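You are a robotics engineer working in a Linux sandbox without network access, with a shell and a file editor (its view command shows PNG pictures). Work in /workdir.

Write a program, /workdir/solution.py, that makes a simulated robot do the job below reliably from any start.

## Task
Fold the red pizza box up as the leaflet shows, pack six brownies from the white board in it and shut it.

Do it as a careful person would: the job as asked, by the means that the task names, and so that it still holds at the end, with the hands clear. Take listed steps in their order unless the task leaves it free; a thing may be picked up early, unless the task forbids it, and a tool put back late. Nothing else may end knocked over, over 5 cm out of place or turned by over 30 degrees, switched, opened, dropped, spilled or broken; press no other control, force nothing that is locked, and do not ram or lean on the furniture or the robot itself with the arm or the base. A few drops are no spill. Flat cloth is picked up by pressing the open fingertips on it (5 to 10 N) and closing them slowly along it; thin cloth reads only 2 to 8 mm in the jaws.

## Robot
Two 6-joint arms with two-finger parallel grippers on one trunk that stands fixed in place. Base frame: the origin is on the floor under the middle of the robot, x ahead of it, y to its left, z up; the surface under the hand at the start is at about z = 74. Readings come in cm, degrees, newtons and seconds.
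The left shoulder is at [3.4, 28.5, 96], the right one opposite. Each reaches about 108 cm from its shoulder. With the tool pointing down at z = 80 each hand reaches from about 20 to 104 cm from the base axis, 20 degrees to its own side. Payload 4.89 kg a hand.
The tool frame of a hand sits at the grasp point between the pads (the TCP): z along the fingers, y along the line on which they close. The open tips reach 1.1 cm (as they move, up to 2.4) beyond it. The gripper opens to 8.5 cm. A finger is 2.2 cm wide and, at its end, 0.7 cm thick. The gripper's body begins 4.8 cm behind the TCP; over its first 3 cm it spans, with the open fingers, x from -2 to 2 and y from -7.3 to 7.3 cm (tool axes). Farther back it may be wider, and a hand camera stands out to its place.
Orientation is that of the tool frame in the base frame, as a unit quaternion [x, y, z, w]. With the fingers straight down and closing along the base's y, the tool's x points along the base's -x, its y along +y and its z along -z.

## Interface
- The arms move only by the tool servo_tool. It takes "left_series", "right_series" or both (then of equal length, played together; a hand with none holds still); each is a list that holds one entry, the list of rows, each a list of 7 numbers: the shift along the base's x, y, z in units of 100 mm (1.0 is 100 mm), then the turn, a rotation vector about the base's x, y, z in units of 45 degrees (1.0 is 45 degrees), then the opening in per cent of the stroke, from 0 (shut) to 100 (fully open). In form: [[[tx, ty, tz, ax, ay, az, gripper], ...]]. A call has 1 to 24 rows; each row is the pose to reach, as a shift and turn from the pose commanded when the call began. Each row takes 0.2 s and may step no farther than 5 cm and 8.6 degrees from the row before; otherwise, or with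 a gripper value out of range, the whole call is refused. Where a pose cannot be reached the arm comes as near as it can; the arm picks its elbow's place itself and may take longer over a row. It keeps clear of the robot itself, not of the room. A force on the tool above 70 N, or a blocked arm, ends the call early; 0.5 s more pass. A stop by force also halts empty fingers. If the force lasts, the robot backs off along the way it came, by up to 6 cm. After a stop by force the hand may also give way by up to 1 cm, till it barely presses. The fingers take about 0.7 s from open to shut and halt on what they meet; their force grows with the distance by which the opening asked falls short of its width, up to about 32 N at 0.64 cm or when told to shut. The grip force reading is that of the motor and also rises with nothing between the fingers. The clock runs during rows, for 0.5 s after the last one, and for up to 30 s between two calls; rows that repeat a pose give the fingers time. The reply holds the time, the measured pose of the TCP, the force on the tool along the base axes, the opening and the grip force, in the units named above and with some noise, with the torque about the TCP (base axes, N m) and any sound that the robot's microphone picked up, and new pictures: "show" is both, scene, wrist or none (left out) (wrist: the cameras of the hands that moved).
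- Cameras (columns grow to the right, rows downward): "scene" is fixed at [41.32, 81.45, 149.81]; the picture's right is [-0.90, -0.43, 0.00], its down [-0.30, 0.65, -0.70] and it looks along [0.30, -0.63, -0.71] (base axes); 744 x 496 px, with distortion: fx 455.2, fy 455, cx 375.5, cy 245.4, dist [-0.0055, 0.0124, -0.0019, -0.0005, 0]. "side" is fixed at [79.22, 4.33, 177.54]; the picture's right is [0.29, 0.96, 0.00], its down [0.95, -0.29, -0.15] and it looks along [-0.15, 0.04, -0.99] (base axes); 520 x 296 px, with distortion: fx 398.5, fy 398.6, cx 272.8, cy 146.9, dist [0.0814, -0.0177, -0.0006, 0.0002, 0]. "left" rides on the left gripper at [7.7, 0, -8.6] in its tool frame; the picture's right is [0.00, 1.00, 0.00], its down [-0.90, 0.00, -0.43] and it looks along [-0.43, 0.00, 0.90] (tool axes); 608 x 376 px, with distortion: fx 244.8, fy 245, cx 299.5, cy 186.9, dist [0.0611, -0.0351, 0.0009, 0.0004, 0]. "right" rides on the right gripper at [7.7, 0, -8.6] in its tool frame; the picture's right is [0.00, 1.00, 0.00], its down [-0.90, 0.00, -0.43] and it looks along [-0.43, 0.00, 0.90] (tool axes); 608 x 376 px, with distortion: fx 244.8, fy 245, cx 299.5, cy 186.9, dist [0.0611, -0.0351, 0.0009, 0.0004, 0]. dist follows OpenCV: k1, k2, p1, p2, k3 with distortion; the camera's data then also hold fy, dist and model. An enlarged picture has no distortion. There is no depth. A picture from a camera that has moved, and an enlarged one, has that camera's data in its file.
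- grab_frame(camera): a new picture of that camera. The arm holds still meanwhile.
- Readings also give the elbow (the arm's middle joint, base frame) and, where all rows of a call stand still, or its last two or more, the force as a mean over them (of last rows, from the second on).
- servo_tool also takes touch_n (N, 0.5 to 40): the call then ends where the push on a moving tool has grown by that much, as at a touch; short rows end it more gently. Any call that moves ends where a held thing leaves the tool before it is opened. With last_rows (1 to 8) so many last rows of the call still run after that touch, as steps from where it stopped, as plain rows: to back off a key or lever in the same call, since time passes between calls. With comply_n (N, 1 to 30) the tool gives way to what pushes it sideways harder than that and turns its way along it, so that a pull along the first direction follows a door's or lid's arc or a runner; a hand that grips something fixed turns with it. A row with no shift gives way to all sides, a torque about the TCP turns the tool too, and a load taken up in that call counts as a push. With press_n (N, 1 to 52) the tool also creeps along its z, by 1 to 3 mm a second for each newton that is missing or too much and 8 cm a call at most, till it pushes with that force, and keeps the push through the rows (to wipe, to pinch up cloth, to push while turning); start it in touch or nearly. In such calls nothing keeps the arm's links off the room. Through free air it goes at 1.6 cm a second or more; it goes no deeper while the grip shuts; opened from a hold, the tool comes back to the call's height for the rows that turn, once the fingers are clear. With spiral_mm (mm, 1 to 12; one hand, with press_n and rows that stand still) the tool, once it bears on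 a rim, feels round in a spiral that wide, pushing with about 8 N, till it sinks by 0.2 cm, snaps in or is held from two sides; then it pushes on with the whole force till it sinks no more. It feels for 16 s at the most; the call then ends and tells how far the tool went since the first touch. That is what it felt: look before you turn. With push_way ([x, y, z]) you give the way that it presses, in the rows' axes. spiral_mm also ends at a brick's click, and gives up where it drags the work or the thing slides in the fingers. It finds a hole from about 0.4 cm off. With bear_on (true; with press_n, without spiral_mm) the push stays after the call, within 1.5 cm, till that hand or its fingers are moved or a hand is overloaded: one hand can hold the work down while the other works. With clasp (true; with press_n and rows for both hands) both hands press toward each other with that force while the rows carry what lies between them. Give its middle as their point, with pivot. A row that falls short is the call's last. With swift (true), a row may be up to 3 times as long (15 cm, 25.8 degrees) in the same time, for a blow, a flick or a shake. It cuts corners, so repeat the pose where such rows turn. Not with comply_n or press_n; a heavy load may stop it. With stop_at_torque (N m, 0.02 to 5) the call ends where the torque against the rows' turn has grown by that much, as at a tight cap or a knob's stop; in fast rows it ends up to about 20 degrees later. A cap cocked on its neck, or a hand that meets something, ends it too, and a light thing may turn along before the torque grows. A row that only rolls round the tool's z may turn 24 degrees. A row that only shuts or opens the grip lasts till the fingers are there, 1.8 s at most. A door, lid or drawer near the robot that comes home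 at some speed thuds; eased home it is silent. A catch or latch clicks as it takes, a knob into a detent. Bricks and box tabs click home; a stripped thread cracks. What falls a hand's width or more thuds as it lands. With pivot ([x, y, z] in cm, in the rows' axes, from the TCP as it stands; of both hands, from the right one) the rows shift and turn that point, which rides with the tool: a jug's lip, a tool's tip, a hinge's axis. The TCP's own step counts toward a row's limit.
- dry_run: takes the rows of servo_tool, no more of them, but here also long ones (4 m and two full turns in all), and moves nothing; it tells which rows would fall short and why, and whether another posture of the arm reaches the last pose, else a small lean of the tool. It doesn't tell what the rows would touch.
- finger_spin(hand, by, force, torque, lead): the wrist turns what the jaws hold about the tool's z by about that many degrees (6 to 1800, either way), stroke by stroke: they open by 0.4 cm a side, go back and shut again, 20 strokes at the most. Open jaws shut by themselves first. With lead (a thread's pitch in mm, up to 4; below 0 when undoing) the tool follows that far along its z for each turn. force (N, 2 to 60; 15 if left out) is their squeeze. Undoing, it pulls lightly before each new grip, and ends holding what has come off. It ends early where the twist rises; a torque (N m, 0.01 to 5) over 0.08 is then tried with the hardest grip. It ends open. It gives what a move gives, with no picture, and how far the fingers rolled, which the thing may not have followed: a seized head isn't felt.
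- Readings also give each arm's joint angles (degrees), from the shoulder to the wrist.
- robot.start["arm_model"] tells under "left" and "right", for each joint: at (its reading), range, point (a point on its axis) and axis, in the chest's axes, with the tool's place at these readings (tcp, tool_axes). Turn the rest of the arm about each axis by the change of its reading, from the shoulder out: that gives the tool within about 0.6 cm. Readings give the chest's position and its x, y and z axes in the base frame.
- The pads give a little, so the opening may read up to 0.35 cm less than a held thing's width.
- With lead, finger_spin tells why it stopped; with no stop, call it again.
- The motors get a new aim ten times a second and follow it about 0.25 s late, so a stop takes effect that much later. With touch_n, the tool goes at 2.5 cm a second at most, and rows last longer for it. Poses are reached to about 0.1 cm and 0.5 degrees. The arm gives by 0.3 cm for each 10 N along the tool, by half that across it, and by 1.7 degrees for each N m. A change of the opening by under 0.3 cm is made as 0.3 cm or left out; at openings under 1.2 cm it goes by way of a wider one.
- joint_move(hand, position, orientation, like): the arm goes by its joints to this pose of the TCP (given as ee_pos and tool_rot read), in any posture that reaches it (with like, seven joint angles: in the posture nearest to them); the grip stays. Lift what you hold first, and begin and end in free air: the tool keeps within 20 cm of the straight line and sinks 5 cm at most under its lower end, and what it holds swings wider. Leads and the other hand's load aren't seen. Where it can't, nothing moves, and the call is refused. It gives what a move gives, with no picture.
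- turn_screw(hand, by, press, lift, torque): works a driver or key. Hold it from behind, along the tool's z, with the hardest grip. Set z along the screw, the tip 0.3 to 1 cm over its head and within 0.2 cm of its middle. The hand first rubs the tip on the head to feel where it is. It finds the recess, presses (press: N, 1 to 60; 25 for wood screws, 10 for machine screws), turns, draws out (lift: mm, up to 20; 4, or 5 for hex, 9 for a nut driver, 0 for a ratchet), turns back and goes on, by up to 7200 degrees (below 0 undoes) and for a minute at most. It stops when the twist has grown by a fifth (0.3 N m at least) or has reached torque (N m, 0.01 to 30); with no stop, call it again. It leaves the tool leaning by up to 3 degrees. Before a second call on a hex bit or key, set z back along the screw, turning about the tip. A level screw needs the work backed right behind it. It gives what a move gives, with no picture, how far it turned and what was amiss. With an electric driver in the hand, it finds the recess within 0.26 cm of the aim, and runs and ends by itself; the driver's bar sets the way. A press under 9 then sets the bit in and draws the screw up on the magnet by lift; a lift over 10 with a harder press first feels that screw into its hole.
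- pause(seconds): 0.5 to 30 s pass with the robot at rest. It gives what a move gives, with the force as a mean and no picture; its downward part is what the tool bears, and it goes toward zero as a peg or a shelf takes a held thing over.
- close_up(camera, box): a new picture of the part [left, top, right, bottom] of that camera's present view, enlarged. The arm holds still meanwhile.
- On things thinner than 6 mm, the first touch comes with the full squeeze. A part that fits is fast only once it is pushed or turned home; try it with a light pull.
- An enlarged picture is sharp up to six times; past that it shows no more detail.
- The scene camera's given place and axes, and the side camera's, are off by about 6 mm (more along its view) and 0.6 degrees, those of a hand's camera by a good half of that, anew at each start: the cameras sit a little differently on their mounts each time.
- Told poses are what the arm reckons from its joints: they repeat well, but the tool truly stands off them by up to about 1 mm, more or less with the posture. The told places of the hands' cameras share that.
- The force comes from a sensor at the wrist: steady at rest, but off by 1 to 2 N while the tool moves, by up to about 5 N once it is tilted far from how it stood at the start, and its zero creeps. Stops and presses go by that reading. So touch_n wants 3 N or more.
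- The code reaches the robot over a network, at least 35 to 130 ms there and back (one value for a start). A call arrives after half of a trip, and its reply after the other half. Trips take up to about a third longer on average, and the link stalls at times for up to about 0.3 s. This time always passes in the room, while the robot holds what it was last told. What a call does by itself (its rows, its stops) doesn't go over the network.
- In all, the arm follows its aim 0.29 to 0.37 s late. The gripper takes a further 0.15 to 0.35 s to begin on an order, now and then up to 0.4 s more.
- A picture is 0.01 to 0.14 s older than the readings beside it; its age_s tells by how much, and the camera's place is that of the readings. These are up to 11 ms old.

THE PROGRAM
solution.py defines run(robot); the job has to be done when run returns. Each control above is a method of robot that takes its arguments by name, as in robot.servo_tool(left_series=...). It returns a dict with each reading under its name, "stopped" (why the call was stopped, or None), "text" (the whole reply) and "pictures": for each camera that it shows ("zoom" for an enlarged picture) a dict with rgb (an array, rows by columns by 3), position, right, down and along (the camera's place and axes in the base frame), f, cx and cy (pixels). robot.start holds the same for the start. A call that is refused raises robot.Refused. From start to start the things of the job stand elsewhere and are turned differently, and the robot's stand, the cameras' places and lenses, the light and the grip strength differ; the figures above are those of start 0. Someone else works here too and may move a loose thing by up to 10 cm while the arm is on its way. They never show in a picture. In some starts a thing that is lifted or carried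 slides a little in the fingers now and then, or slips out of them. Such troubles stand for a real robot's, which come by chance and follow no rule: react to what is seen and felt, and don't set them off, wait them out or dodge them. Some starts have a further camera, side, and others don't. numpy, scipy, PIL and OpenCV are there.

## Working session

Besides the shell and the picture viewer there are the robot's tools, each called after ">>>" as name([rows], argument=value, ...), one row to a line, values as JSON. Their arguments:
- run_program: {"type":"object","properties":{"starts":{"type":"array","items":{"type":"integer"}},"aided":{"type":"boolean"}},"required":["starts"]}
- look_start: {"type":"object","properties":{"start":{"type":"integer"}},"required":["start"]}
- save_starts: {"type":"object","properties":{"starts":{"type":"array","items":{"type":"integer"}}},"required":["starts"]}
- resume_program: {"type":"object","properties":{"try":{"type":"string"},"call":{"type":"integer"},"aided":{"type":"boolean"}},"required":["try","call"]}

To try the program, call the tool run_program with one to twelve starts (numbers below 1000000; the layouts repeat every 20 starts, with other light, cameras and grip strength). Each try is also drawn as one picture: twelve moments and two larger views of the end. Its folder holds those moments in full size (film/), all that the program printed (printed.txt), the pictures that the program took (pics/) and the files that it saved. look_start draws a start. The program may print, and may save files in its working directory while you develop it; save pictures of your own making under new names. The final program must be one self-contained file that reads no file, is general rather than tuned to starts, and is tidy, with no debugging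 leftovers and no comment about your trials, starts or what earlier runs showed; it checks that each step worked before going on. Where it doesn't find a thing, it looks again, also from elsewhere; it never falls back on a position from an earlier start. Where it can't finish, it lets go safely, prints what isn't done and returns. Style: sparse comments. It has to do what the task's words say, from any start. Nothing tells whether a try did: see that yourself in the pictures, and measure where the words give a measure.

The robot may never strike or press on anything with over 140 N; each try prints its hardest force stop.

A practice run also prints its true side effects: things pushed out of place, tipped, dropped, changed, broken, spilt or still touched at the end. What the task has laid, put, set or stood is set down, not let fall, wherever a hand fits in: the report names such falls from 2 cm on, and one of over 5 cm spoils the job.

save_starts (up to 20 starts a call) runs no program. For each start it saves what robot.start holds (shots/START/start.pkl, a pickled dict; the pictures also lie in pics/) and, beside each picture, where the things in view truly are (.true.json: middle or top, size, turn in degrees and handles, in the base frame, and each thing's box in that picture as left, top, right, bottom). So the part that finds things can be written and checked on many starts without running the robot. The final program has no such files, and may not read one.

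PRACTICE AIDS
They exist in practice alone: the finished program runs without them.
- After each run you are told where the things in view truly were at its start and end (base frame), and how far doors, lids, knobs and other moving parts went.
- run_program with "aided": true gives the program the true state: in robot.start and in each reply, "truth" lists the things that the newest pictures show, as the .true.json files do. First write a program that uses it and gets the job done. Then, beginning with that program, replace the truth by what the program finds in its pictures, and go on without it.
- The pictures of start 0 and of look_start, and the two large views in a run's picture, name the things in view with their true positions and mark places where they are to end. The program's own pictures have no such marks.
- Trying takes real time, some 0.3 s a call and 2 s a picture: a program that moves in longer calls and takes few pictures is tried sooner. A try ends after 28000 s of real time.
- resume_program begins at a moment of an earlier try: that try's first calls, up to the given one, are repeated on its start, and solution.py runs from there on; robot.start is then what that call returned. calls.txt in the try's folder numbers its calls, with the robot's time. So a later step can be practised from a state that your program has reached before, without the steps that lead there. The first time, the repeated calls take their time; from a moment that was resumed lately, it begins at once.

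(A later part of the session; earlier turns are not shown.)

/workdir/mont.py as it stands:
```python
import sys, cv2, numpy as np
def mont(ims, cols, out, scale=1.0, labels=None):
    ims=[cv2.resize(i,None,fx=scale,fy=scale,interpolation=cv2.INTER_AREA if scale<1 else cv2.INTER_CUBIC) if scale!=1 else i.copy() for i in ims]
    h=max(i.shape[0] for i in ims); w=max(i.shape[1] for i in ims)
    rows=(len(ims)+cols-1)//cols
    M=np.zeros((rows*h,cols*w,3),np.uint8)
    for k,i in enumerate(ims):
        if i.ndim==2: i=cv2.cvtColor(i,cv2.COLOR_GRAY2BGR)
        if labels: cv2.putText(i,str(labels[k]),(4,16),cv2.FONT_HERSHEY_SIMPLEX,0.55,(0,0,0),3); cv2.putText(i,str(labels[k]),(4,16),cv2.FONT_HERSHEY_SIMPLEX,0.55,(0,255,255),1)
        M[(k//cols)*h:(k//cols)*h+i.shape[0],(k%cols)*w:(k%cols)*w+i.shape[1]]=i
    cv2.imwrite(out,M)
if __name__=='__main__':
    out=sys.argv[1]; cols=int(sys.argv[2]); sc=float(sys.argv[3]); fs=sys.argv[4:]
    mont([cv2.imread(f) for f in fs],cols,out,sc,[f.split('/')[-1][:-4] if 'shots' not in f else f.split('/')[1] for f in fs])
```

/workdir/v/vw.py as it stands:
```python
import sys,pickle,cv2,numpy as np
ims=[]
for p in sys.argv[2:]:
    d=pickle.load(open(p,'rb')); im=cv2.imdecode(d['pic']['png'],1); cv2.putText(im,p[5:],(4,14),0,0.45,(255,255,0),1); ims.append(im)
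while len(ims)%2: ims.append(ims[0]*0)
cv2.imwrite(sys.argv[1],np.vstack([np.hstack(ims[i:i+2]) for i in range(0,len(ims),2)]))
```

```bash
cd /workdir; for s in 14 2 11; do echo == $s; grep -A24 -E "^[0-9.]+ front up r" runs/041_start$s/log.txt | cut -c1-170 | sed -n 2,22p; done
```

```text
== 14
187 look#24 r [46.3  23.56] -0.1 q=113/144=0.78 d=0.08 err=[-0.   -0.14] -0.1 front=44/45
194 roll r tip=[-3.53 -7.18  7.05] F=[-1.8 -0.2 11.2] op=0.0 gf=19.2 oF=[ 1.  2. 37.] 
199 taken l tip=[ 5.06 -5.81  6.95] F=[-1.3  6.2 20.2] op=0.0 gf=18.6 oF=[ 0. -1.  2.] 
    [1] taken: inner=75 top=5 NFE=93 front=88 FFE=94 FW=75 NW=75 FBE=92 ([46.3, 23.6, 74.1], 0.0, 0)
206 roll l tip=[ 5.12 -7.54  3.35] F=[2.7 7.4 9.7] op=0.0 gf=18.4 oF=[-2. -4.  2.] 
    [2] roll: NFE=90 inner=109 FFE=90 front=90 top=13 FW=82 NW=82 FBE=92 ([47.4, 22.7, 74.1], -8.0, 0)
211 pinched r tip=[-4.94 -9.85  2.54] F=[-0.2 -0.1  1.1] op=3.97 gf=25.6 oF=[ 3.  1. -2.] 
212 pinched r tip=[-4.96 -9.86  2.59] F=[-0.4 -0.5  0.4] op=2.49 gf=20.6 oF=[ 0.  1. -0.] 
    [3] pinched: NFE=90 top=27 inner=124 front=90 FFE=90 NW=86 FW=86 NBE=90 ([45.8, 22.9, 74.2], 1.0, 1)
  !! inner wall: the two walls did not come together
220 look#25 r [45.66 23.7 ] 0.5 q=90/95=0.95 d=0.10 err=[-0.04 -0.1 ] -0.5 front=52/51 inner=76/72
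222 look#26 r [45.66 23.68] 0.5 q=87/97=0.90 d=0.10 err=[-0.04 -0.12] -0.5 
227 bear l tip=[-0.02  6.52  0.58] F=[ 3.3 -5.5 28.4] op=3.19 gf=4.6 oF=[0. 0. 1.] 
227 look#27 r [45.69 23.68] 0.5 q=85/98=0.87 d=0.11 err=[-0.01 -0.12] -0.5 
234 roll r tip=[ -3.51 -11.48   2.99] F=[-0.5 -4.7 -0.9] op=0.0 gf=18.6 oF=[ 3. -5. 28.] 
239 taken l tip=[ 4.96 -6.82  3.65] F=[ 1.7  1.3 -1.8] op=0.0 gf=23.6 oF=[-0. -1.  1.] 
    [4] taken: top=16 FFE=76 inner=63 front=54 NFE=76 FW=73 NW=74 FBE=92 ([45.6, 26.1, 74.1], 0.0, 0)
246 roll l tip=[ 4.96 -7.71  2.97] F=[ 1.8  1.8 -0.7] op=0.0 gf=23.0 oF=[-0. -1.  1.] 
    [5] roll: NFE=75 FFE=74 front=51 inner=63 top=16 FW=73 NW=74 FBE=91 ([46.3, 26.5, 74.1], -3.0, 0)
251 pinched r tip=[-4.97 -9.56  3.26] F=[-0.6  3.9 12.4] op=1.45 gf=24.0 oF=[ 2.  1. -1.] 
252 pinched r tip=[-4.97 -9.71  3.29] F=[-2.5 -1.2 14.2] op=1.39 gf=21.9 oF=[1. 8. 4.] 
== 2
202 look#25 r [47.9 13.4] 0.4 q=110/145=0.76 d=0.08 err=[ 0.1 -0. ] 0.4 front=44/45 inner=43/36
209 roll r tip=[-3.53 -7.17  7.03] F=[-0.4  1.8 11. ] op=0.0 gf=21.0 oF=[-1.  3. 36.] 
214 taken l tip=[ 5.1  -5.88  6.84] F=[-3.5  4.7 18.2] op=0.0 gf=21.3 oF=[ 2.  1. -1.] 
    [1] taken: inner=75 top=5 NFE=94 front=89 FFE=95 FW=76 NW=76 FBE=92 ([47.9, 13.3, 74.1], 0.0, 0)
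220 roll l tip=[ 5.16 -7.5   3.44] F=[ 0.7  6.6 12.8] op=0.0 gf=21.0 oF=[-1. -3.  0.] 
    [2] roll: NFE=90 inner=108 FFE=90 front=90 top=14 FW=82 NW=82 FBE=92 ([48.9, 12.6, 74.1], -7.0, 0)
225 pinched r tip=[-4.99 -9.88  2.41] F=[ 0.2  0.2 -0.2] op=4.09 gf=25.7 oF=[-0.  0.  0.] 
226 pinched r tip=[-4.98 -9.93  2.4 ] F=[-0.6 -0.4  0.2] op=3.88 gf=25.8 oF=[-0. -0.  1.] 
    [3] pinched: NFE=90 inner=123 top=12 front=90 FFE=90 NW=85 FW=85 FBE=92 ([47.3, 11.9, 74.4], 1.0, 1)
  !! inner wall: the two walls did not come together
232 look#26 r [47.11 12.99] 2.0 q=122/134=0.91 d=0.08 err=[0.11 0.09] 0.0 front=50/51 inner=71/72
235 look#27 r [47.09 12.97] 2.0 q=117/133=0.88 d=0.08 err=[0.09 0.07] 0.0 
240 bear l tip=[-0.08  6.48  0.58] F=[ 0.  -7.5 31.5] op=3.16 gf=4.4 oF=[ 0.  0. -0.] 
240 look#28 r [47.11 12.97] 2.0 q=119/136=0.88 d=0.08 err=[0.11 0.07] 0.0 
246 roll r tip=[ -3.57 -11.41   3.15] F=[ 1.1 -2.  -3.1] op=0.0 gf=21.0 oF=[-1. -6. 31.] 
251 taken l tip=[ 4.99 -6.78  3.68] F=[-0.4  0.2  0.4] op=0.0 gf=25.3 oF=[ 2.  2. -1.] 
    [4] taken: top=11 FFE=76 inner=64 front=54 NFE=76 FW=73 NW=73 FBE=92 ([46.9, 15.5, 74.1], 1.0, 0)
258 roll l tip=[ 4.97 -7.73  2.99] F=[-0.6  1.   0.8] op=0.0 gf=25.1 oF=[ 0. -1.  0.] 
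    [5] roll: NFE=75 FFE=73 front=50 inner=68 top=13 FW=72 NW=73 FBE=92 ([47.5, 15.8, 74.1], -2.0, 0)
262 pinched r tip=[-4.99 -9.71  3.14] F=[-0.3  2.9 13.4] op=1.83 gf=25.4 oF=[-1. -0.  1.] 
264 pinched r tip=[-4.98 -9.73  3.19] F=[-2.3  1.  14. ] op=1.8 gf=23.1 oF=[-0.  6.  3.] 
== 11
186 look#24 r [63.07 23.82] 1.1 q=114/141=0.81 d=0.07 err=[0.07 0.02] 0.1 front=44/45 inner=40/34
193 roll r tip=[-3.46 -7.11  7.11] F=[-3.1 -0.3 10.7] op=0.0 gf=22.5 oF=[-0.  2. 36.] 
198 taken l tip=[ 5.04 -5.81  6.8 ] F=[-4.1  4.1 15.3] op=0.0 gf=23.3 oF=[-1. -1.  1.] 
    [1] taken: inner=72 top=7 NFE=92 front=88 FFE=95 FW=75 NW=76 FBE=91 ([63.0, 23.8, 74.1], 1.0, 0)
205 roll l tip=[ 5.16 -7.57  3.36] F=[1.2 4.8 9.2] op=0.0 gf=26.5 oF=[-2. -3.  0.] 
    [2] roll: NFE=90 inner=106 FFE=90 front=89 top=14 FW=82 NW=82 FBE=91 ([64.2, 22.9, 74.1], -8.0, 0)
210 pinched r tip=[-4.94 -9.92  2.59] F=[-0.  -0.3 -0.6] op=4.0 gf=25.9 oF=[-0.  0.  1.] 
  !! inner wall: test abort
216 look#25 r [62.07 23.71] 2.0 q=123/141=0.87 d=0.08 err=[0.07 0.11] -0.0 front=50/50 inner=66/70 NFE=83/78 FFE=90/76
218 look#26 r [62.08 23.7 ] 1.9 q=124/143=0.87 d=0.08 err=[0.08 0.1 ] -0.1 
224 bear l tip=[-0.07  6.46  0.51] F=[ 0.2 -6.5 29.7] op=3.17 gf=4.6 oF=[ 0. -1. -0.] 
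224 look#27 r [62.08 23.71] 1.9 q=124/142=0.87 d=0.08 err=[0.08 0.01] -0.1 inner=65/70
230 roll r tip=[ -3.57 -11.51   3.1 ] F=[-0.9 -4.6 -1.3] op=0.0 gf=22.5 oF=[-0. -6. 30.] 
235 taken l tip=[ 4.97 -6.85  3.66] F=[-0.2 -0.1  0.6] op=0.0 gf=27.0 oF=[-2. -1.  1.] 
    [3] taken: top=9 FFE=76 inner=65 front=53 NFE=76 FW=72 NW=75 FBE=91 ([61.9, 26.2, 74.1], 1.0, 0)
241 roll l tip=[ 5.01 -7.8   3.01] F=[-0.1  1.   0.4] op=0.0 gf=26.8 oF=[-0. -1.  0.] 
    [4] roll: NFE=75 FFE=72 front=50 inner=70 top=10 FW=72 NW=75 FBE=91 ([62.6, 26.6, 74.1], -3.0, 0)
246 pinched r tip=[-5.   -9.51  3.35] F=[-0.8  3.9 13.7] op=0.96 gf=23.6 oF=[-0.  0.  0.] 
247 pinched r tip=[-4.95 -9.78  3.43] F=[-0.9 -1.8 15.2] op=0.89 gf=22.1 oF=[0. 6. 3.] 
    [5] pinched: NFE=88 top=3 inner=10 FFE=88 front=86 FW=66 NW=64 FBE=91 ([62.7, 24.0, 74.5], -2.0, 2)
249 bearing r tip=[-4.94 -9.77  3.43] F=[-2.7 -4.7 24.9] op=0.89 gf=21.4 oF=[1. 7. 1.] 
```

```bash
cd /workdir && grep -n -A52 "def roll_inner_wall\|def latch_front" v/src_037/fold.py | cut -c1-200 | head -75; for s in 0 13 20 18 1 8 12 7; do echo == $s; grep -A12 -E "^[0-9.]+ roll l" runs/041_start$s/log.txt | grep -v "look#" | cut -c1-150 | sed -n '1,5p;7p'; done
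```

```text
== 0
257 roll l tip=[ 5.18 -7.53  3.37] F=[-0.8  7.6  7.1] op=0.0 gf=24.1 oF=[-1. -3. -0.] 
    [2] roll: NFE=90 inner=107 FFE=90 top=14 front=89 FW=82 NW=82 FBE=90 ([64.0, 18.7, 74.1], -9.0, 0)
261 pinched r tip=[-4.93 -9.89  2.58] F=[ 0.1 -1.1  0.3] op=3.08 gf=28.1 oF=[-1.  3. -0.] 
263 pinched r tip=[-4.92 -9.92  2.49] F=[ 0.4 -0.8 -1. ] op=1.76 gf=26.8 oF=[-0.  1.  0.] 
    [3] pinched: NFE=90 top=39 inner=124 front=90 FFE=90 NW=87 FW=87 NBE=92 ([62.2, 19.3, 74.2], 1.0, 0)
270 pressed l tip=[ 6.02 -9.66  5.01] F=[-14.9   6.9  51.5] op=0.0 gf=22.4 oF=[ 1. -8. 24.]  heard: click, click
== 13
235 roll l tip=[ 5.04 -7.68  3.16] F=[1.6 0.7 4.2] op=0.0 gf=24.1 oF=[-1. -2. -0.] 
    [2] roll: NFE=90 inner=111 FFE=90 front=90 top=12 FW=83 NW=83 FBE=92 ([49.3, 10.4, 74.1], -10.0, 0)
240 pinched r tip=[-5.   -9.84  2.6 ] F=[-0.3  0.7  0.1] op=3.56 gf=16.1 oF=[ 1. -2. -2.] 
241 pinched r tip=[-4.96 -9.93  2.56] F=[-0.2 -0.5 -0.6] op=2.13 gf=27.6 oF=[ 1. -1. -1.] 
    [3] pinched: NFE=90 top=32 inner=124 front=90 FFE=90 NW=86 FW=86 NBE=90 ([47.2, 10.9, 74.2], 2.0, 0)
248 pressed l tip=[ 5.98 -9.61  5.03] F=[-12.2   7.4  49.6] op=0.0 gf=23.8 oF=[ 2. -6. 23.]  heard: click, click
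== 20
244 roll l tip=[ 5.13 -7.58  3.41] F=[3.1 4.  9.8] op=0.0 gf=24.8 oF=[-1. -4. -0.] 
    [2] roll: NFE=90 inner=108 FFE=90 front=89 top=14 FW=82 NW=82 FBE=92 ([63.7, 19.7, 74.1], -7.0, 0)
249 pinched r tip=[-4.96 -9.85  2.64] F=[ 0.5  0.4 -1.1] op=2.55 gf=28.4 oF=[ 1. -1.  1.] 
251 pinched r tip=[-4.97 -9.9   2.57] F=[ 0.3  0.5 -0.5] op=1.29 gf=23.9 oF=[ 1. -1.  1.] 
    [3] pinched: NFE=90 top=47 inner=124 front=90 FFE=90 NW=87 FW=87 NBE=91 ([62.1, 20.5, 74.2], 1.0, 0)
257 pressed l tip=[ 5.93 -9.63  5.03] F=[-13.5   4.3  49.8] op=0.0 gf=25.2 oF=[-2. -4. 23.]  heard: click, click
== 18
205 roll l tip=[ 5.11 -7.59  3.31] F=[-3.8  7.2 22.7] op=0.0 gf=19.7 oF=[-2. -4. -0.] 
    [2] roll: NFE=90 inner=109 FFE=90 front=90 top=12 FW=82 NW=82 FBE=91 ([47.4, 27.5, 74.2], -8.0, 0)
211 pinched r tip=[-5.04 -9.83  2.51] F=[ 0.4 -0.  -0.7] op=2.48 gf=24.1 oF=[0. 0. 0.] 
214 pinched r tip=[-5.08 -9.87  2.46] F=[ 0.1  0.1 -0.9] op=1.04 gf=27.9 oF=[0. 0. 1.] 
    [3] pinched: NFE=90 top=53 inner=124 front=91 FFE=90 NW=87 FW=87 NBE=91 ([45.8, 28.3, 74.3], 0.0, 0)
219 pressed l tip=[ 5.98 -9.58  4.96] F=[-13.8   4.9  51.9] op=0.0 gf=19.4 oF=[-2. -6. 24.]  heard: click, click
== 1
215 roll l tip=[ 5.13 -7.56  3.38] F=[ 1.7  6.7 10.3] op=0.0 gf=16.5 oF=[ 0. -3.  0.] 
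    [2] roll: NFE=90 inner=107 FFE=90 front=89 top=15 FW=82 NW=82 FBE=91 ([53.9, 26.2, 74.1], -7.0, 0)
221 pinched r tip=[-4.99 -9.86  2.68] F=[ 1.1 -1.1  0.1] op=3.56 gf=12.4 oF=[2. 1. 0.] 
223 pinched r tip=[-4.97 -9.94  2.62] F=[ 0.6 -0.6 -0.3] op=2.24 gf=22.6 oF=[1. 1. 0.] 
    [3] pinched: NFE=90 top=30 inner=125 front=90 FFE=90 NW=86 FW=86 FBE=91 ([52.2, 26.4, 74.3], 1.0, 0)
230 pressed l tip=[ 5.94 -9.61  4.93] F=[-13.2   5.2  49.7] op=0.0 gf=16.8 oF=[ 1. -9. 24.]  heard: click, click
== 8
205 roll l tip=[ 5.16 -7.6   3.39] F=[-0.4  3.1 10.9] op=0.0 gf=22.6 oF=[-1. -3. -0.] 
    [2] roll: NFE=90 inner=108 FFE=90 top=14 front=89 NW=82 FW=82 FBE=92 ([49.0, 22.9, 74.1], -8.0, 0)
210 pinched r tip=[-4.95 -9.84  2.6 ] F=[-0.1  0.1 -0.5] op=2.76 gf=27.4 oF=[-1. -2. -0.] 
213 pinched r tip=[-4.94 -9.85  2.55] F=[-0.5  0.2 -1.4] op=1.28 gf=16.9 oF=[-0. -1. -0.] 
    [3] pinched: NFE=90 top=48 inner=124 front=90 FFE=90 NW=87 FW=87 NBE=90 ([47.5, 23.7, 74.3], 0.0, 0)
218 pressed l tip=[ 5.96 -9.64  5.  ] F=[-13.9   3.3  49.5] op=0.0 gf=22.9 oF=[-2. -7. 24.]  heard: click, click
== 12
201 roll l tip=[ 5.08 -7.6   3.41] F=[1.1 0.2 5. ] op=0.0 gf=22.9 oF=[-3. -1.  0.] 
    [2] roll: NFE=90 inner=111 FFE=90 front=90 top=12 FW=82 NW=83 FBE=91 ([58.8, 13.7, 74.1], -9.0, 0)
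206 pinched r tip=[-5.01 -9.85  2.39] F=[0.2 0.4 0.3] op=3.92 gf=23.5 oF=[ 1. -0.  1.] 
208 pinched r tip=[-4.99 -9.85  2.4 ] F=[-0.7  0.8 -0.5] op=2.2 gf=24.4 oF=[-0. -0.  0.] 
    [3] pinched: NFE=90 top=30 inner=126 front=90 FFE=90 NW=86 FW=86 NBE=91 ([56.9, 14.2, 74.2], 2.0, 0)
214 pressed l tip=[ 5.98 -9.67  4.94] F=[-14.1   7.   50.1] op=0.0 gf=20.1 oF=[ 2. -7. 24.]  heard: click, click
== 7
228 roll l tip=[ 5.16 -7.58  3.35] F=[1.6 5.6 9.3] op=0.0 gf=22.8 oF=[-0. -4. -1.] 
    [2] roll: NFE=90 inner=107 FFE=90 front=89 top=14 FW=82 NW=82 FBE=92 ([53.9, 14.7, 74.1], -10.0, 0)
235 pinched r tip=[-5.   -9.89  2.66] F=[ 0.6 -0.5 -0.5] op=2.85 gf=23.9 oF=[0. 1. 0.] 
237 pinched r tip=[-5.04 -9.93  2.63] F=[ 0.7 -0.5 -1.7] op=1.55 gf=15.2 oF=[-0.  0.  1.] 
    [3] pinched: NFE=90 top=43 inner=125 front=90 FFE=90 NW=87 FW=87 FBE=92 ([51.9, 15.4, 74.2], 1.0, 0)
243 pressed l tip=[ 5.98 -9.61  4.95] F=[-14.4   8.1  51. ] op=0.0 gf=18.1 oF=[ 1. -8. 23.]  heard: click, click
```

```bash
cd /workdir && python3 mont.py v/a.png 3 0.6 runs/041_start2/s01*.jpg runs/041_start2/s02*.jpg runs/041_start2/s03*.jpg runs/041_start14/s01*.jpg runs/041_start14/s02*.jpg runs/041_start14/s03*.jpg runs/041_start1/s01*.jpg runs/041_start1/s02*.jpg runs/041_start1/s03*.jpg
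```

```text
(no output)
```

View /workdir/v/a.png

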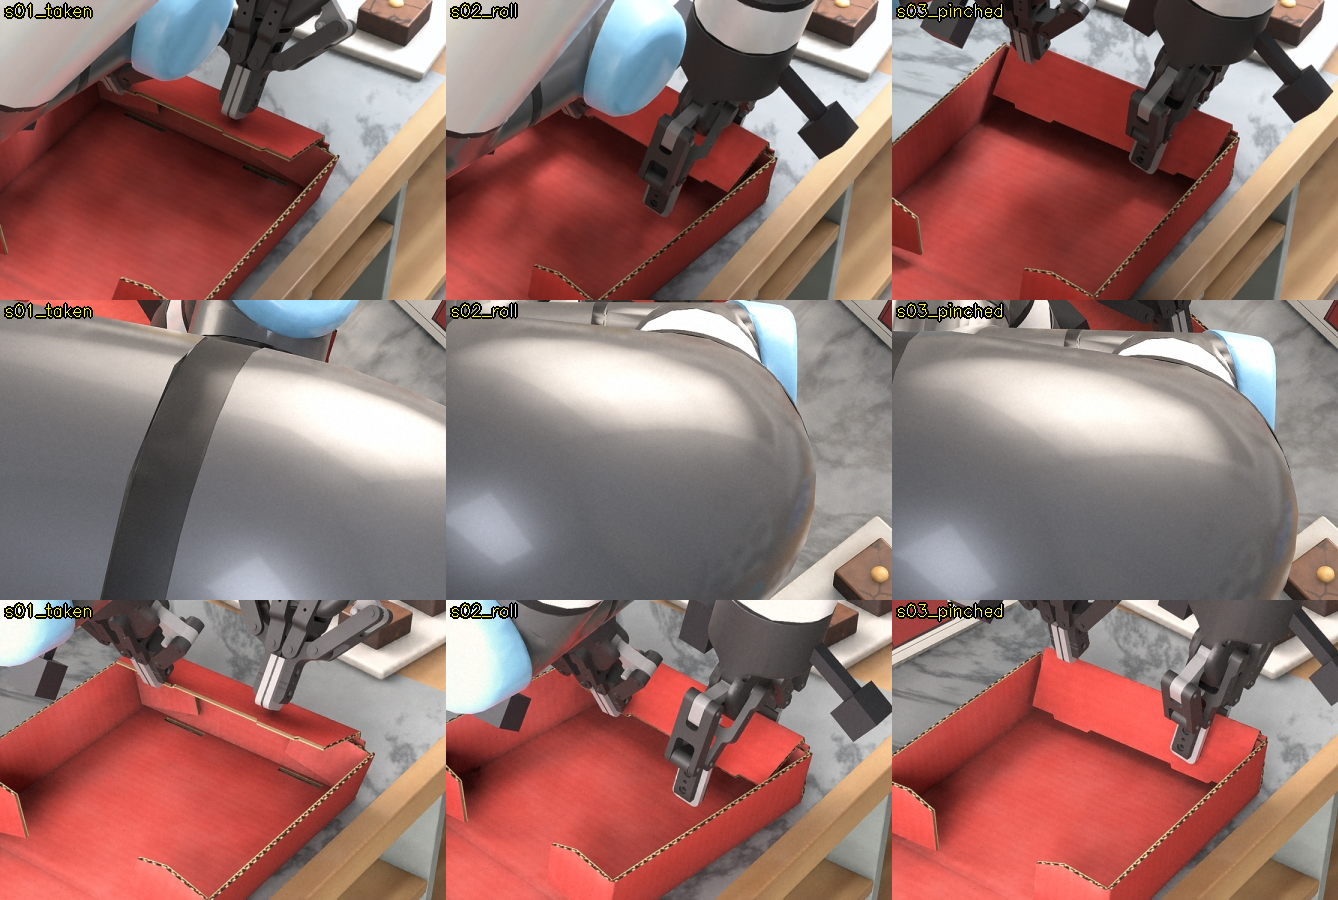

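```bash
cd /workdir && for s in 0 8 ; do echo == $s; awk '/pressed l/{f=1} f' runs/041_start$s/log.txt | cut -c1-230 | sed -n 3,62p; done
```

```text
== 0
285 look#30 r [62.53 10.25] 0.6 q=119/124=0.96 d=0.05 err=[ 0.13 -0.05] 0.6 
289 look#31 l [62.35 10.24] 0.5 q=155/203=0.76 d=0.06 err=[-0.05 -0.06] 0.5 
294 bear r tip=[-0.08 18.02  0.55] F=[-1.8  2.4 43.9] op=3.19 gf=5.8 oF=[0. 0. 0.] 
297 look#32 l [62.3  10.22] 0.5 q=176/205=0.86 d=0.05 err=[-0.1  -0.08] 0.5 
301 card l tip=[-8.28 23.98  0.29] F=[-0.1 -0.1  0.6] op=0.0 gf=25.4 oF=[-2.  3. 46.] stopped in row 6 (left hand): the force on the tool changed 
304 table l tip=[-13.77  24.01  -0.11] F=[ 0.1 -0.1 -0.2] op=0.0 gf=26.2 oF=[-2.  3. 46.] 
305 edge l tip=[-13.38  24.03  -0.14] F=[-14.8   1.2   2.2] op=0.0 gf=25.9 oF=[ 1.  2. 45.] 
307 edge l tip=[-13.36  24.03  -0.14] F=[-18.1   1.7   3.1] op=0.0 gf=25.6 oF=[ 1.  2. 45.] 
310 risen l tip=[-12.21  24.04   1.69] F=[-19.2   4.2   3.6] op=0.0 gf=25.9 oF=[ 4. -1. 44.] 
    felt -1.19 15
316 peak l tip=[-8.05 23.99  2.64] F=[-5.   0.2  0.6] op=0.0 gf=25.8 oF=[ 3. -1. 45.] 
320 look#33 l [62.43  9.97] -1.0 q=138/170=0.81 d=0.06 err=[ 0.03 -0.13] -0.0 NWg=60/59
324 card l tip=[ 8.36 23.98  0.29] F=[-0.5  0.2  1.3] op=0.0 gf=26.0 oF=[ 3. -1. 45.] stopped in row 6 (left hand): the force on the tool changed 
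327 table l tip=[13.8  24.02  0.02] F=[4.4 0.2 2.3] op=0.0 gf=25.9 oF=[ 3. -1. 45.] 
329 edge l tip=[13.55 24.08  0.04] F=[16.6  2.5  0. ] op=0.0 gf=25.8 oF=[ 0. -2. 46.] 
332 risen l tip=[12.57 24.14  2.09] F=[16.3  2.3  3.1] op=0.0 gf=25.0 oF=[-3. -2. 47.] 
    felt -0.59 15
338 peak l tip=[ 8.78 24.04  2.64] F=[ 5.5  0.5 -2.1] op=0.0 gf=25.4 oF=[-3. -2. 46.] 
342 look#34 l [62.31  9.94] -0.6 q=135/170=0.79 d=0.06 err=[-0.09 -0.16] 0.4 FWg=58/58
348 card l tip=[ 0.07 33.43  0.29] F=[-0.7 -0.1  1.1] op=0.0 gf=26.4 oF=[-2. -2. 46.] stopped in row 6 (left hand): the force on the tool changed 
351 table l tip=[-0.01 38.94  0.01] F=[-0.1  6.5  2.7] op=0.0 gf=25.8 oF=[-2. -3. 46.] 
352 edge l tip=[ 0.   38.8   0.02] F=[-1.5 17.9  1.7] op=0.0 gf=25.9 oF=[-2. -3. 46.] 
355 risen l tip=[ 0.02 37.96  2.1 ] F=[-1.4 17.4  5.9] op=0.0 gf=25.6 oF=[-2. -4. 46.] 
    felt -0.31 15
362 peak l tip=[ 0.08 31.88  0.64] F=[-1.1  2.9  5. ] op=0.0 gf=25.3 oF=[-2. -2. 46.] 
372 look#35 l [62.49  9.95] -0.4 q=156/162=0.96 d=0.06 err=[ 0.09 -0.05] 0.6 flap=101/101
377 look#36 l [62.34  9.81] -0.4 q=160/162=0.99 d=0.06 err=[ 0.14 -0.09] 0.6 
382 bear r tip=[-0.01 -3.    0.7 ] F=[-0.9  2.4 21.8] op=2.95 gf=1.1 oF=[0. 0. 0.] 
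382 look#37 l [62.34  9.83] -0.4 q=162/164=0.99 d=0.06 err=[ 0.14 -0.07] 0.6 
394 lid lifted l tip=[-0.08 21.6  21.11] F=[ 1.2 -3.  -4.2] op=0.29 gf=27.3 oF=[-1.  2. 22.] 
406 lid up l tip=[-0.02  5.43 13.99] F=[-0.8  3.3  0.8] op=0.0 gf=21.7 oF=[-0. -2. 21.] 
422 look#38 r [62.42  9.65] -0.5 q=103/108=0.95 d=0.06 err=[ 0.22 -0.05] 0.5 back=38/nan
422 look#39 r [62.43  9.65] -0.5 q=103/108=0.95 d=0.06 err=[ 0.23 -0.05] 0.5 
    stock 0 5 [(np.float32(0.66), [2.6, -21.0]), (np.float32(0.55), [-5.2, -22.2]), (np.float32(0.55), [4.0, -28.8]), (np.float32(0.55), [-3.8, -30.0]), (np.float32(0.42), [11.6, -27.2])]
    over 0.47806042 [ 64.89 -11.3   74.9 ] [-0.    0.07  0.07] 10.5
428 brownie r tip=[  2.65 -20.9    1.52] F=[ 0.5 -0.6  1. ] op=4.15 gf=1.1 oF=[-2.  3. -0.] 
    in hand 0.47471237 [-1.02 -0.01  1.66]
    in hand 0.3172927 [-0.54  0.05  1.39]
432 look#42 r [62.47  9.47] -0.6 q=60/82=0.73 d=0.08 err=[ 0.27 -0.23] 0.4 
435 set r tip=[4.89 3.93 1.74] F=[ 0.1 -1.1 -0.3] op=4.15 gf=1.6 oF=[-2.  4.  0.] 
439 look#43 r [62.39  9.64] -0.5 q=100/105=0.95 d=0.06 err=[ 0.19 -0.06] 0.5 
    stock 1 4 [(np.float32(0.81), [4.9, 3.7]), (np.float32(0.57), [3.9, -28.6]), (np.float32(0.57), [-5.2, -22.3]), (np.float32(0.54), [-3.8, -30.0]), (np.float32(0.38), [11.7, -27.2])]
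    over 0.49486285 [ 56.97 -12.63  74.9 ] [-0.04 -0.06 -0.22] 7.5
447 brownie r tip=[ -5.27 -22.35   1.52] F=[ 0.2 -0.8 -0.6] op=4.15 gf=0.9 oF=[-2.  3.  1.] 
    in hand 0.36076277 [-0.72  0.    1.52]
    in hand 0.4440927 [-1.09  0.02  1.66]
451 look#46 r [62.44  9.46] -0.6 q=88/130=0.68 d=0.04 err=[ 0.24 -0.24] 0.4 
453 set r tip=[-1.12  4.02  2.05] F=[ 0.1 -1.1 -0.5] op=4.15 gf=1.1 oF=[-1.  4.  1.] 
457 look#47 r [62.41  9.62] -0.5 q=101/107=0.94 d=0.05 err=[ 0.21 -0.08] 0.5 
    stock 2 3 [(np.float32(0.75), [4.9, 3.7]), (np.float32(0.69), [-1.0, 3.7]), (np.float32(0.58), [3.9, -28.6]), (np.float32(0.56), [-3.8, -30.0]), (np.float32(0.41), [11.9, -27.4])]
    over 0.5362587 [61.4  13.36 74.19] [0.   0.01 0.07] 0.0
464 brownie r tip=[-1.05  3.74  0.87] F=[ 0.6 -1.1  0.7] op=4.0 gf=1.2 oF=[-1.  4.  0.] 
    in hand 0.4394431 [-5.37  0.03  2.55]
    in hand 0.3719123 [-0.88 -0.03  2.24]
    in hand 0.48058292 [-1.55 -0.02  2.24]
467 look#50 r [62.41  9.47] -0.6 q=88/132=0.67 d=0.04 err=[ 0.21 -0.23] 0.4 
469 set r tip=[-1.63  4.05  2.6 ] F=[ 0.4 -1.1 -0.3] op=4.0 gf=0.8 oF=[-1.  4.  0.] 
473 look#51 r [62.42  9.64] -0.5 q=101/107=0.94 d=0.05 err=[ 0.22 -0.06] 0.5 
    stock 2 3 [(np.float32(0.77), [4.9, 3.7]), (np.float32(0.66), [-1.5, 3.8]), (np.float32(0.59), [3.9, -28.6]), (np.float32(0.56), [-3.8, -30.0]), (np.float32(0.42), [11.6, -27.2])]
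    over 0.5177077 [60.87 13.38 74.19] [-0.04 -0.04  0.07] 0.0
== 8
234 look#25 r [47.78 14.77] 0.2 q=115/121=0.95 d=0.05 err=[-0.02  0.07] 0.2 
237 look#26 l [47.78 14.76] 0.0 q=156/203=0.77 d=0.06 err=[-0.02  0.06] 0.0 
242 bear r tip=[-0.06 17.93  0.79] F=[-1.7  4.6 44.3] op=3.16 gf=5.0 oF=[-0. -1. -0.] 
242 look#27 l [47.79 14.74] 0.0 q=175/203=0.86 d=0.05 err=[-0.01  0.04] 0.0 
246 card l tip=[-8.33 24.03  0.29] F=[-0.3 -0.6  1.1] op=0.0 gf=24.9 oF=[-2.  5. 44.] stopped in row 6 (left hand): the force on the tool changed 
249 table l tip=[-13.87  23.93  -0.17] F=[-4.4  0.   0.3] op=0.0 gf=24.9 oF=[-2.  5. 44.] 
251 edge l tip=[-13.73  23.96  -0.18] F=[-18.    0.6   2.7] op=0.0 gf=24.7 oF=[-1.  5. 44.] 
254 risen l tip=[-12.88  23.93   1.85] F=[-13.8  -0.7   0.3] op=0.0 gf=24.7 oF=[ 2.  5. 44.] 
    felt -0.56 -1
259 peak l tip=[-8.86 24.    2.71] F=[-5.8 -2.  -0.2] op=0.0 gf=24.5 oF=[ 2.  4. 44.] 
263 look#28 l [47.89 14.66] -0.3 q=137/171=0.80 d=0.06 err=[-0.01  0.06] -0.3 NWg=59/59
267 card l tip=[ 8.32 24.02  0.31] F=[-0.3 -0.6  0.9] op=0.0 gf=25.9 oF=[ 1.  4. 44.] stopped in row 6 (left hand): the force on the tool changed 
270 table l tip=[13.78 23.98  0.01] F=[ 2.3 -0.7  3.2] op=0.0 gf=25.7 oF=[ 1.  4. 44.] 
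272 edge l tip=[13.5  24.04  0.04] F=[15.6 -0.8  0.2] op=0.0 gf=25.7 oF=[-2.  2. 45.] 
273 edge l tip=[13.39 24.08  0.08] F=[18.1  0.6  0.1] op=0.0 gf=26.0 oF=[-3.  1. 45.] 
276 risen l tip=[12.39 24.13  2.16] F=[15.5  0.9  2.8] op=0.0 gf=26.2 oF=[-5.  1. 46.] 
    felt -0.72 15
282 peak l tip=[ 8.58 23.97  2.64] F=[ 4.8 -1.2 -1.5] op=0.0 gf=26.1 oF=[-4.  1. 46.] 
286 look#29 l [47.81 14.68] 0.4 q=135/171=0.79 d=0.06 err=[-0.09  0.08] -0.6 FWg=58/58
292 card l tip=[ 0.01 33.41  0.29] F=[-0.4 -0.9  0.5] op=0.0 gf=27.1 oF=[-4.  1. 46.] stopped in row 6 (left hand): the force on the tool changed 
295 table l tip=[ 0.02 38.82  0.04] F=[-1.1  1.9  3.9] op=0.0 gf=26.5 oF=[-3.  1. 45.] 
296 edge l tip=[ 0.04 38.57  0.01] F=[-0.9 17.2  1.7] op=0.0 gf=26.2 oF=[-4.  1. 46.] 
299 risen l tip=[ 0.13 37.61  2.14] F=[-1.2 16.4  6.6] op=0.0 gf=25.8 oF=[-4. -2. 46.] 
    felt -0.63 15
306 peak l tip=[-0.02 31.59  0.63] F=[-2.1  3.3  7.9] op=0.0 gf=27.0 oF=[-3. -1. 46.] 
316 look#30 l [47.77 14.48] 0.3 q=146/163=0.90 d=0.07 err=[-0.13 -0.02] 0.3 flap=101/101
321 look#31 l [47.68 14.42] 0.3 q=162/163=0.99 d=0.06 err=[-0.12  0.02] 0.3 
326 bear r tip=[ 0.   -2.96  0.91] F=[-1.2  4.9 23.3] op=3.0 gf=1.6 oF=[ 0. -1.  0.] 
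326 look#32 l [47.68 14.41] 0.4 q=160/162=0.99 d=0.06 err=[-0.12  0.01] 0.4 
337 lid lifted l tip=[-0.09 21.42 21.29] F=[ 1.2 -2.8 -5. ] op=0.28 gf=28.2 oF=[-1.  5. 21.] 
350 lid up l tip=[-0.12  5.38 14.01] F=[-0.2  1.2 -0.2] op=0.0 gf=22.9 oF=[-2.  1. 22.] 
364 look#33 r [47.74 14.27] 0.3 q=102/108=0.94 d=0.06 err=[-0.06  0.07] 0.3 back=38/nan
364 look#34 r [47.75 14.28] 0.4 q=103/108=0.95 d=0.06 err=[-0.05  0.08] 0.4 
    stock 0 5 [(np.float32(0.68), [-3.9, -27.7]), (np.float32(0.65), [-2.6, -19.8]), (np.float32(0.61), [3.8, -29.2]), (np.float32(0.57), [5.3, -21.4]), (np.float32(0.51), [11.3, -30.4])]
    over 0.4956539 [45.37 -5.84 74.9 ] [ 0.05 -0.3  -0.22] -13.5
372 brownie r tip=[ -2.49 -20.12   1.48] F=[ 0.2  0.8 -0.8] op=4.12 gf=0.9 oF=[-1. -2. -0.] 
    in hand 0.4144283 [-0.03  0.29  0.66]
  !! brownie: the brownie is not in the hand
382 look#38 r [47.68 14.23] 0.4 q=100/108=0.93 d=0.06 err=[-0.12  0.03] 0.4 
    stock 1 4 [(np.float32(0.43), [5.5, 3.5]), (np.float32(0.66), [-3.9, -27.7]), (np.float32(0.61), [3.8, -29.2]), (np.float32(0.56), [5.3, -21.4]), (np.float32(0.49), [11.4, -30.4])]
    over 0.49565363 [53.14 -7.26 75.07] [ 0.03 -0.09  0.24] -7.5
388 brownie r tip=[  5.32 -21.49   1.49] F=[-0.7  1.2  0.6] op=4.16 gf=1.1 oF=[-1. -2. -0.] 
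    in hand 0.41887438 [-1.17  0.08  1.65]
    in hand 0.562054 [-1.35  0.03  1.78]
393 look#41 r [47.66 14.3 ] 0.3 q=91/130=0.70 d=0.04 err=[-0.14  0.1 ] 0.3 
394 set r tip=[-1.32  3.97  2.12] F=[ 0.1  0.9 -0.1] op=4.16 gf=1.1 oF=[-1. -1. -1.] 
399 look#42 r [47.74 14.23] 0.3 q=99/108=0.92 d=0.06 err=[-0.06  0.03] 0.3 
    stock 2 3 [(np.float32(0.69), [-1.2, 3.7]), (np.float32(0.56), [5.5, 3.6]), (np.float32(0.67), [-4.0, -27.7]), (np.float32(0.6), [3.8, -29.2]), (np.float32(0.51), [11.3, -30.4])]
    over 0.591563 [46.46 18.28 74.19] [-0.04  0.33 -0.23] 0.0
406 brownie r tip=[-1.27  4.06  0.76] F=[ 0.1  0.8 -1. ] op=4.12 gf=0.9 oF=[-0. -2. -1.] 
    in hand 0.36507478 [-0.99  0.02  2.07]
    in hand 0.5398108 [-1.17  0.05  1.78]
409 look#45 r [47.67 14.27] 0.3 q=93/132=0.70 d=0.04 err=[-0.13  0.07] 0.3 
411 set r tip=[-1.16  3.92  2.11] F=[-0.2  0.8 -0.3] op=4.12 gf=0.4 oF=[-0. -1. -1.] 
415 look#46 r [47.71 14.17] 0.4 q=101/106=0.95 d=0.06 err=[-0.09 -0.03] 0.4 
    stock 2 3 [(np.float32(0.65), [-1.1, 3.8]), (np.float32(0.58), [5.5, 3.6]), (np.float32(0.67), [-4.0, -27.8]), (np.float32(0.59), [3.8, -29.2]), (np.float32(0.5), [11.4, -30.4])]
    over 0.48010904 [46.51 18.1  74.19] [-0.12  0.11  0.07] 0.0
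421 brownie r tip=[-1.19  3.93  0.83] F=[1.3 1.3 0.9] op=4.12 gf=1.1 oF=[-1. -2. -1.] 
    in hand 0.38018247 [-1.18  0.03  1.93]
    in hand 0.5401692 [-1.23  0.04  1.92]
```

```bash
cd /workdir/v && python3 vw.py a.png ../runs/041_start0/view039.pkl ../runs/041_start0/view040.pkl ../runs/041_start0/view041.pkl ../runs/041_start0/view042.pkl ../runs/041_start8/view036.pkl ../runs/041_start8/view037.pkl; grep -m3 -A4 "brownie r" ../runs/041_start18/log.txt | cut -c1-150;  grep -m2 -A4 "brownie r" ../runs/041_start13/log.txt | cut -c1-150
```

```text
372 brownie r tip=[ -0.14 -19.79   1.56] F=[-0.3  0.2  0.7] op=4.16 gf=1.3 oF=[-0.  0.  0.] 
  !! brownie: the brownie is not in the hand
378 look#37 r [46.   18.65] 0.2 q=96/104=0.92 d=0.05 err=[-0.1   0.05] 0.2 
    stock 0 5 [(np.float32(0.68), [-0.2, -19.7]), (np.float32(0.68), [0.7, -27.5]), (np.float32(0.59), [-7.2, -28.1]), (np.float32(0.53), [1.4, -35.4]
    over 0.48100138 [45.94 -1.32 74.9 ] [ 0.02 -0.22  0.07] 4.5
384 brownie r tip=[ -0.13 -19.96   1.6 ] F=[-0.7  0.2  2.5] op=3.88 gf=19.4 oF=[0. 0. 1.] 
  !! brownie: stopped in row 2 (right hand): the held thing left the tool; the commanded pose is now the measured one
391 look#39 r [46.02 18.66] 0.2 q=95/104=0.91 d=0.05 err=[-0.08  0.06] 0.2 
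    stock 0 5 [(np.float32(0.67), [0.6, -27.5]), (np.float32(0.59), [-7.2, -28.1]), (np.float32(0.55), [-0.1, -19.8]), (np.float32(0.53), [1.4, -35.4]
    over 0.47024974 [45.97 -1.23 74.9 ] [ 0.02 -0.08  0.07] 4.5
398 brownie r tip=[ -0.12 -19.84   1.54] F=[-0.1  0.2 -0.3] op=4.12 gf=1.1 oF=[-0.  1.  0.] 
  !! brownie: the brownie is not in the hand
404 look#42 r [46.02 18.66] 0.2 q=93/104=0.89 d=0.06 err=[-0.08  0.06] 0.2 
    stock 0 5 [(np.float32(0.66), [0.6, -27.5]), (np.float32(0.58), [-7.3, -28.1]), (np.float32(0.54), [1.3, -35.1]), (np.float32(0.52), [-7.9, -20.4]
    over 0.49827302 [45.81 -1.2  74.9 ] [ 0.04 -0.15  0.07] 4.5
392 brownie r tip=[ -2.12 -20.71   1.58] F=[0.2 1.1 1.1] op=4.0 gf=2.7 oF=[ 1. -2. -3.] 
  !! brownie: the brownie is not in the hand
397 look#40 r [47.33  1.6 ] -0.1 q=101/107=0.94 d=0.06 err=[0.03 0.1 ] -0.1 
    stock 0 5 [(np.float32(0.67), [-3.9, -27.9]), (np.float32(0.63), [-2.1, -20.4]), (np.float32(0.58), [3.7, -29.7]), (np.float32(0.51), [5.5, -22.1]
    over 0.41328174 [ 45.16 -19.02  75.07] [-0.05 -0.21  0.24] -10.5
403 brownie r tip=[ -2.08 -20.62   1.55] F=[-0.3  0.3  1. ] op=4.03 gf=2.2 oF=[ 1. -3. -3.] 
    in hand 0.36560774 [0.01 0.56 0.77]
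  !! brownie: the brownie is not in the hand
413 look#44 r [47.36  1.57] -0.0 q=102/107=0.95 d=0.06 err=[0.06 0.07] -0.0 
    stock 1 4 [(np.float32(0.7), [5.3, 3.5]), (np.float32(0.64), [-3.9, -28.0]), (np.float32(0.57), [3.7, -29.8]), (np.float32(0.5), [5.5, -22.1]), (n
```

View /workdir/v/a.png

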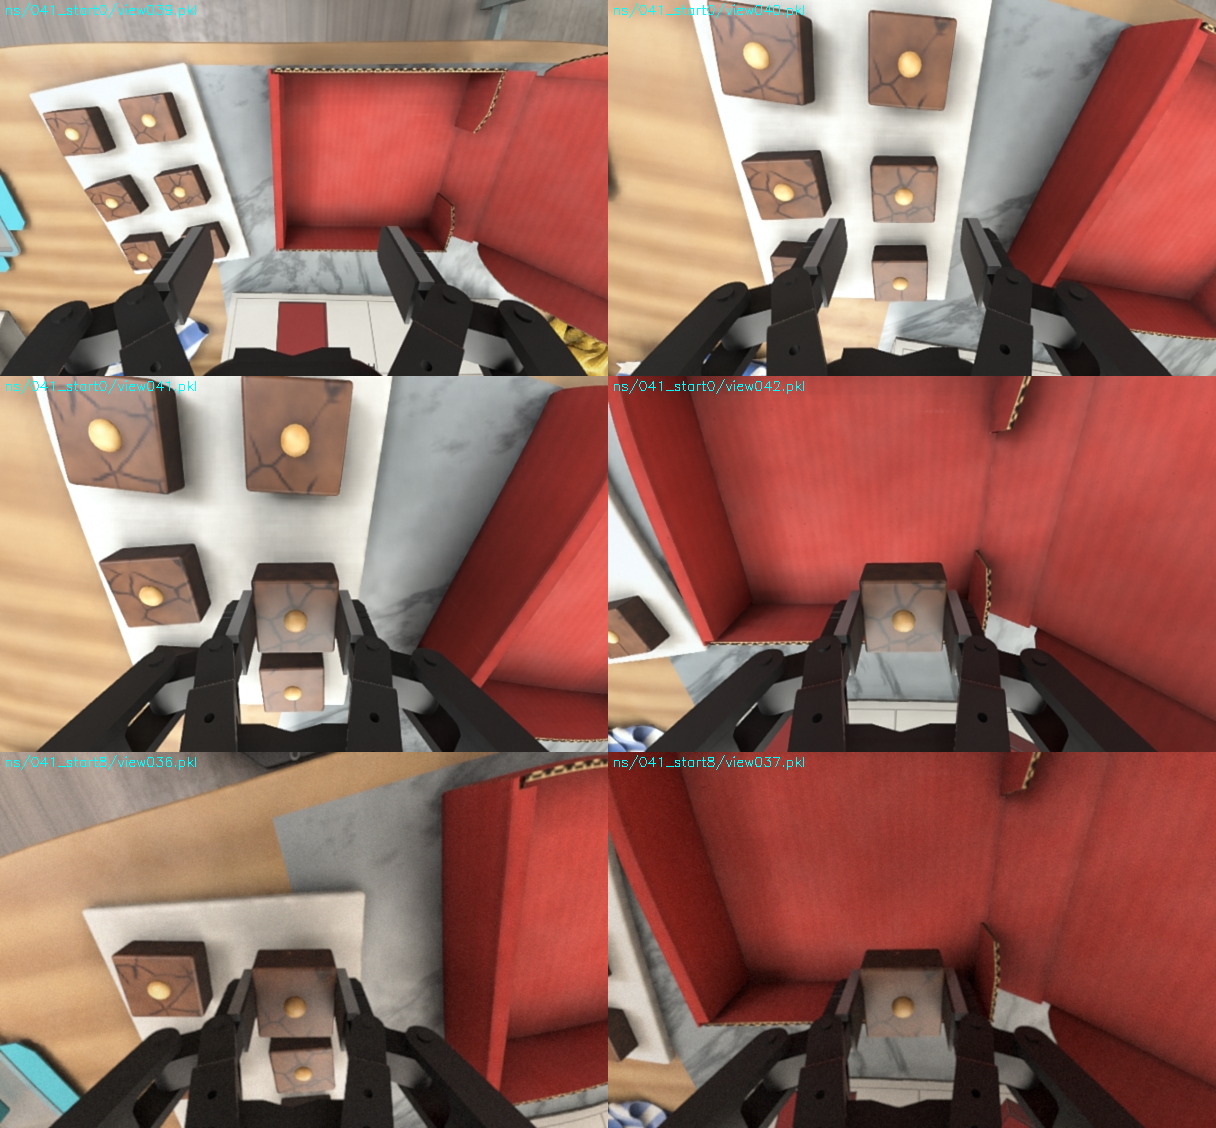

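```bash
cd /workdir && for s in 0 13 20 18 1 8 12 7; do echo -n "$s: "; grep -A1 "brownie r" runs/041_start$s/log.txt | awk '/brownie r/{match($0,/op=[0-9.]+ gf=[0-9.]+/); printf "%s ", substr($0,RSTART+3,RLENGTH-3)} /left the tool/{printf "LEFT "}' | sed 's/ gf=/\//g'; echo; done; grep -n -B1 -A22 "def carry_brownie" v/src_037/*.py | cut -c1-190 | head -50; ls v/src_037
```

```text
0: 4.15/1.1 4.15/0.9 4.0/1.2 4.12/0.7 4.0/1.7 4.0/1.5 3.96/1.4 3.96/1.8 4.0/1.0 4.12/1.0 4.0/2.1 4.12/1.2 3.96/1.6 3.96/1.6 
13: 4.0/2.7 4.03/2.2 4.09/1.8 3.95/2.9 4.0/2.9 4.2/0.4 4.09/1.1 4.09/1.2 4.0/1.3 4.12/1.3 4.09/1.4 4.03/1.2 4.09/1.8 4.09/1.5 
20: 4.17/1.5 4.12/1.7 4.17/1.6 4.0/2.9 4.0/2.7 4.0/2.6 4.17/1.7 4.0/2.4 4.0/2.9 4.0/2.3 4.0/3.0 4.0/2.8 4.0/3.2 4.0/3.0 
18: 4.16/1.3 3.88/19.4 LEFT 4.12/1.1 3.76/14.5 LEFT 4.16/1.6 3.96/1.2 3.96/1.7 3.96/1.1 3.96/2.1 3.96/1.4 3.96/1.4 3.96/2.1 4.0/1.8 3.96/1.8 
1: 4.16/1.6 4.04/2.4 4.12/2.3 4.16/1.6 4.04/2.6 4.08/2.6 4.0/2.2 4.08/1.6 4.24/3.9 4.16/0.6 4.04/1.6 4.08/1.4 4.04/1.8 4.08/1.6 
8: 4.12/0.9 4.16/1.1 4.12/0.9 4.12/1.1 3.96/1.7 4.04/0.9 4.16/1.7 4.16/0.5 4.0/1.6 3.96/2.2 4.0/2.0 4.0/1.0 3.96/1.8 4.0/1.2 
12: 4.24/0.1 4.24/0.0 4.2/1.3 3.76/17.9 LEFT 4.12/1.5 4.0/1.7 4.0/1.4 4.0/1.6 4.12/1.0 4.16/1.3 3.96/12.9 LEFT 4.12/0.6 4.16/1.2 4.12/0.8 
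7: 4.09/1.9 4.0/1.8 4.15/1.9 4.09/2.0 3.44/8.7 LEFT 3.97/1.3 4.15/0.0 4.15/0.5 4.15/0.5 4.03/1.2 4.12/0.5 4.15/0.7 4.15/1.1 4.0/2.0 
v/src_037/fold.py-301-
v/src_037/fold.py:302:    def carry_brownie(self, centre, yaw, slot):
v/src_037/fold.py-303-        arms, box, hand = self.arms, self.box, 'right'
v/src_037/fold.py-304-        q = upright(turn(Z, box.yaw + (yaw - box.yaw + 45) % 90 - 45).apply(Y))
v/src_037/fold.py-305-        foot = np.array(centre, float)
v/src_037/fold.py-306-        clear = box.origin[2] + 5.7 + 0.5
v/src_037/fold.py-307-        arms.move(hand, *self.hover(hand, pose(foot + 0.5 * Z, q, 6.2), 7))
v/src_037/fold.py-308-        arms.move(hand, *[pose(foot + 0.5 * Z, q, o) for o in (5.0, 5.0, *[self.squeeze] * 4)])
v/src_037/fold.py-309-        self.log('brownie', hand)
v/src_037/fold.py-310-        goal, level = box.at(*slot, CARD + 0.5), upright(box.v)
v/src_037/fold.py-311-        arms.carrying = True
v/src_037/fold.py-312-        stop = arms.move(hand, pose(np.array([*foot[:2], clear]), q, self.squeeze), pose(np.array([*goal[:2], clear]), level, self.squeeze),
v/src_037/fold.py-313-                         pose(goal + Z, level, self.squeeze), pose(goal + 0.5 * Z, level, self.squeeze), pose(goal, level, self.squeeze), step=3)
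v/src_037/fold.py-314-        arms.carrying = False
v/src_037/fold.py-315-        self.log('set', hand)
v/src_037/fold.py-316-        arms.move(hand, *[pose(goal, level, 5.7)] * 3, pose(np.array([*goal[:2], clear + 1]), level, 5.7))
v/src_037/fold.py-317-
v/src_037/fold.py-318-    def on_wing(self, angle, offset, radius=12.0):
v/src_037/fold.py-319-        """A corner of the shut right fingers beside the near wing, `offset` out from its crease."""
v/src_037/fold.py-320-        box = self.box
v/src_037/fold.py-321-        q = upright(cosd(20) * box.v - sind(20) * box.u, -0.6 * box.u - 0.8 * box.v, 35)
v/src_037/fold.py-322-        point = self.lid_point(90, angle, radius) - (WING_U + offset) * box.u - 2.2 * (sind(angle) * box.v - cosd(angle) * Z)
v/src_037/fold.py-323-        return pose(point - q.apply([-1.1, -PAD, 0]), q)
v/src_037/fold.py-324-
core.py
dev.py
e1.py
e2.py
e3.py
e4.py
e5.py
e6.py
e7.py
fold.py
m1.py
m2.py
rig0.py
```

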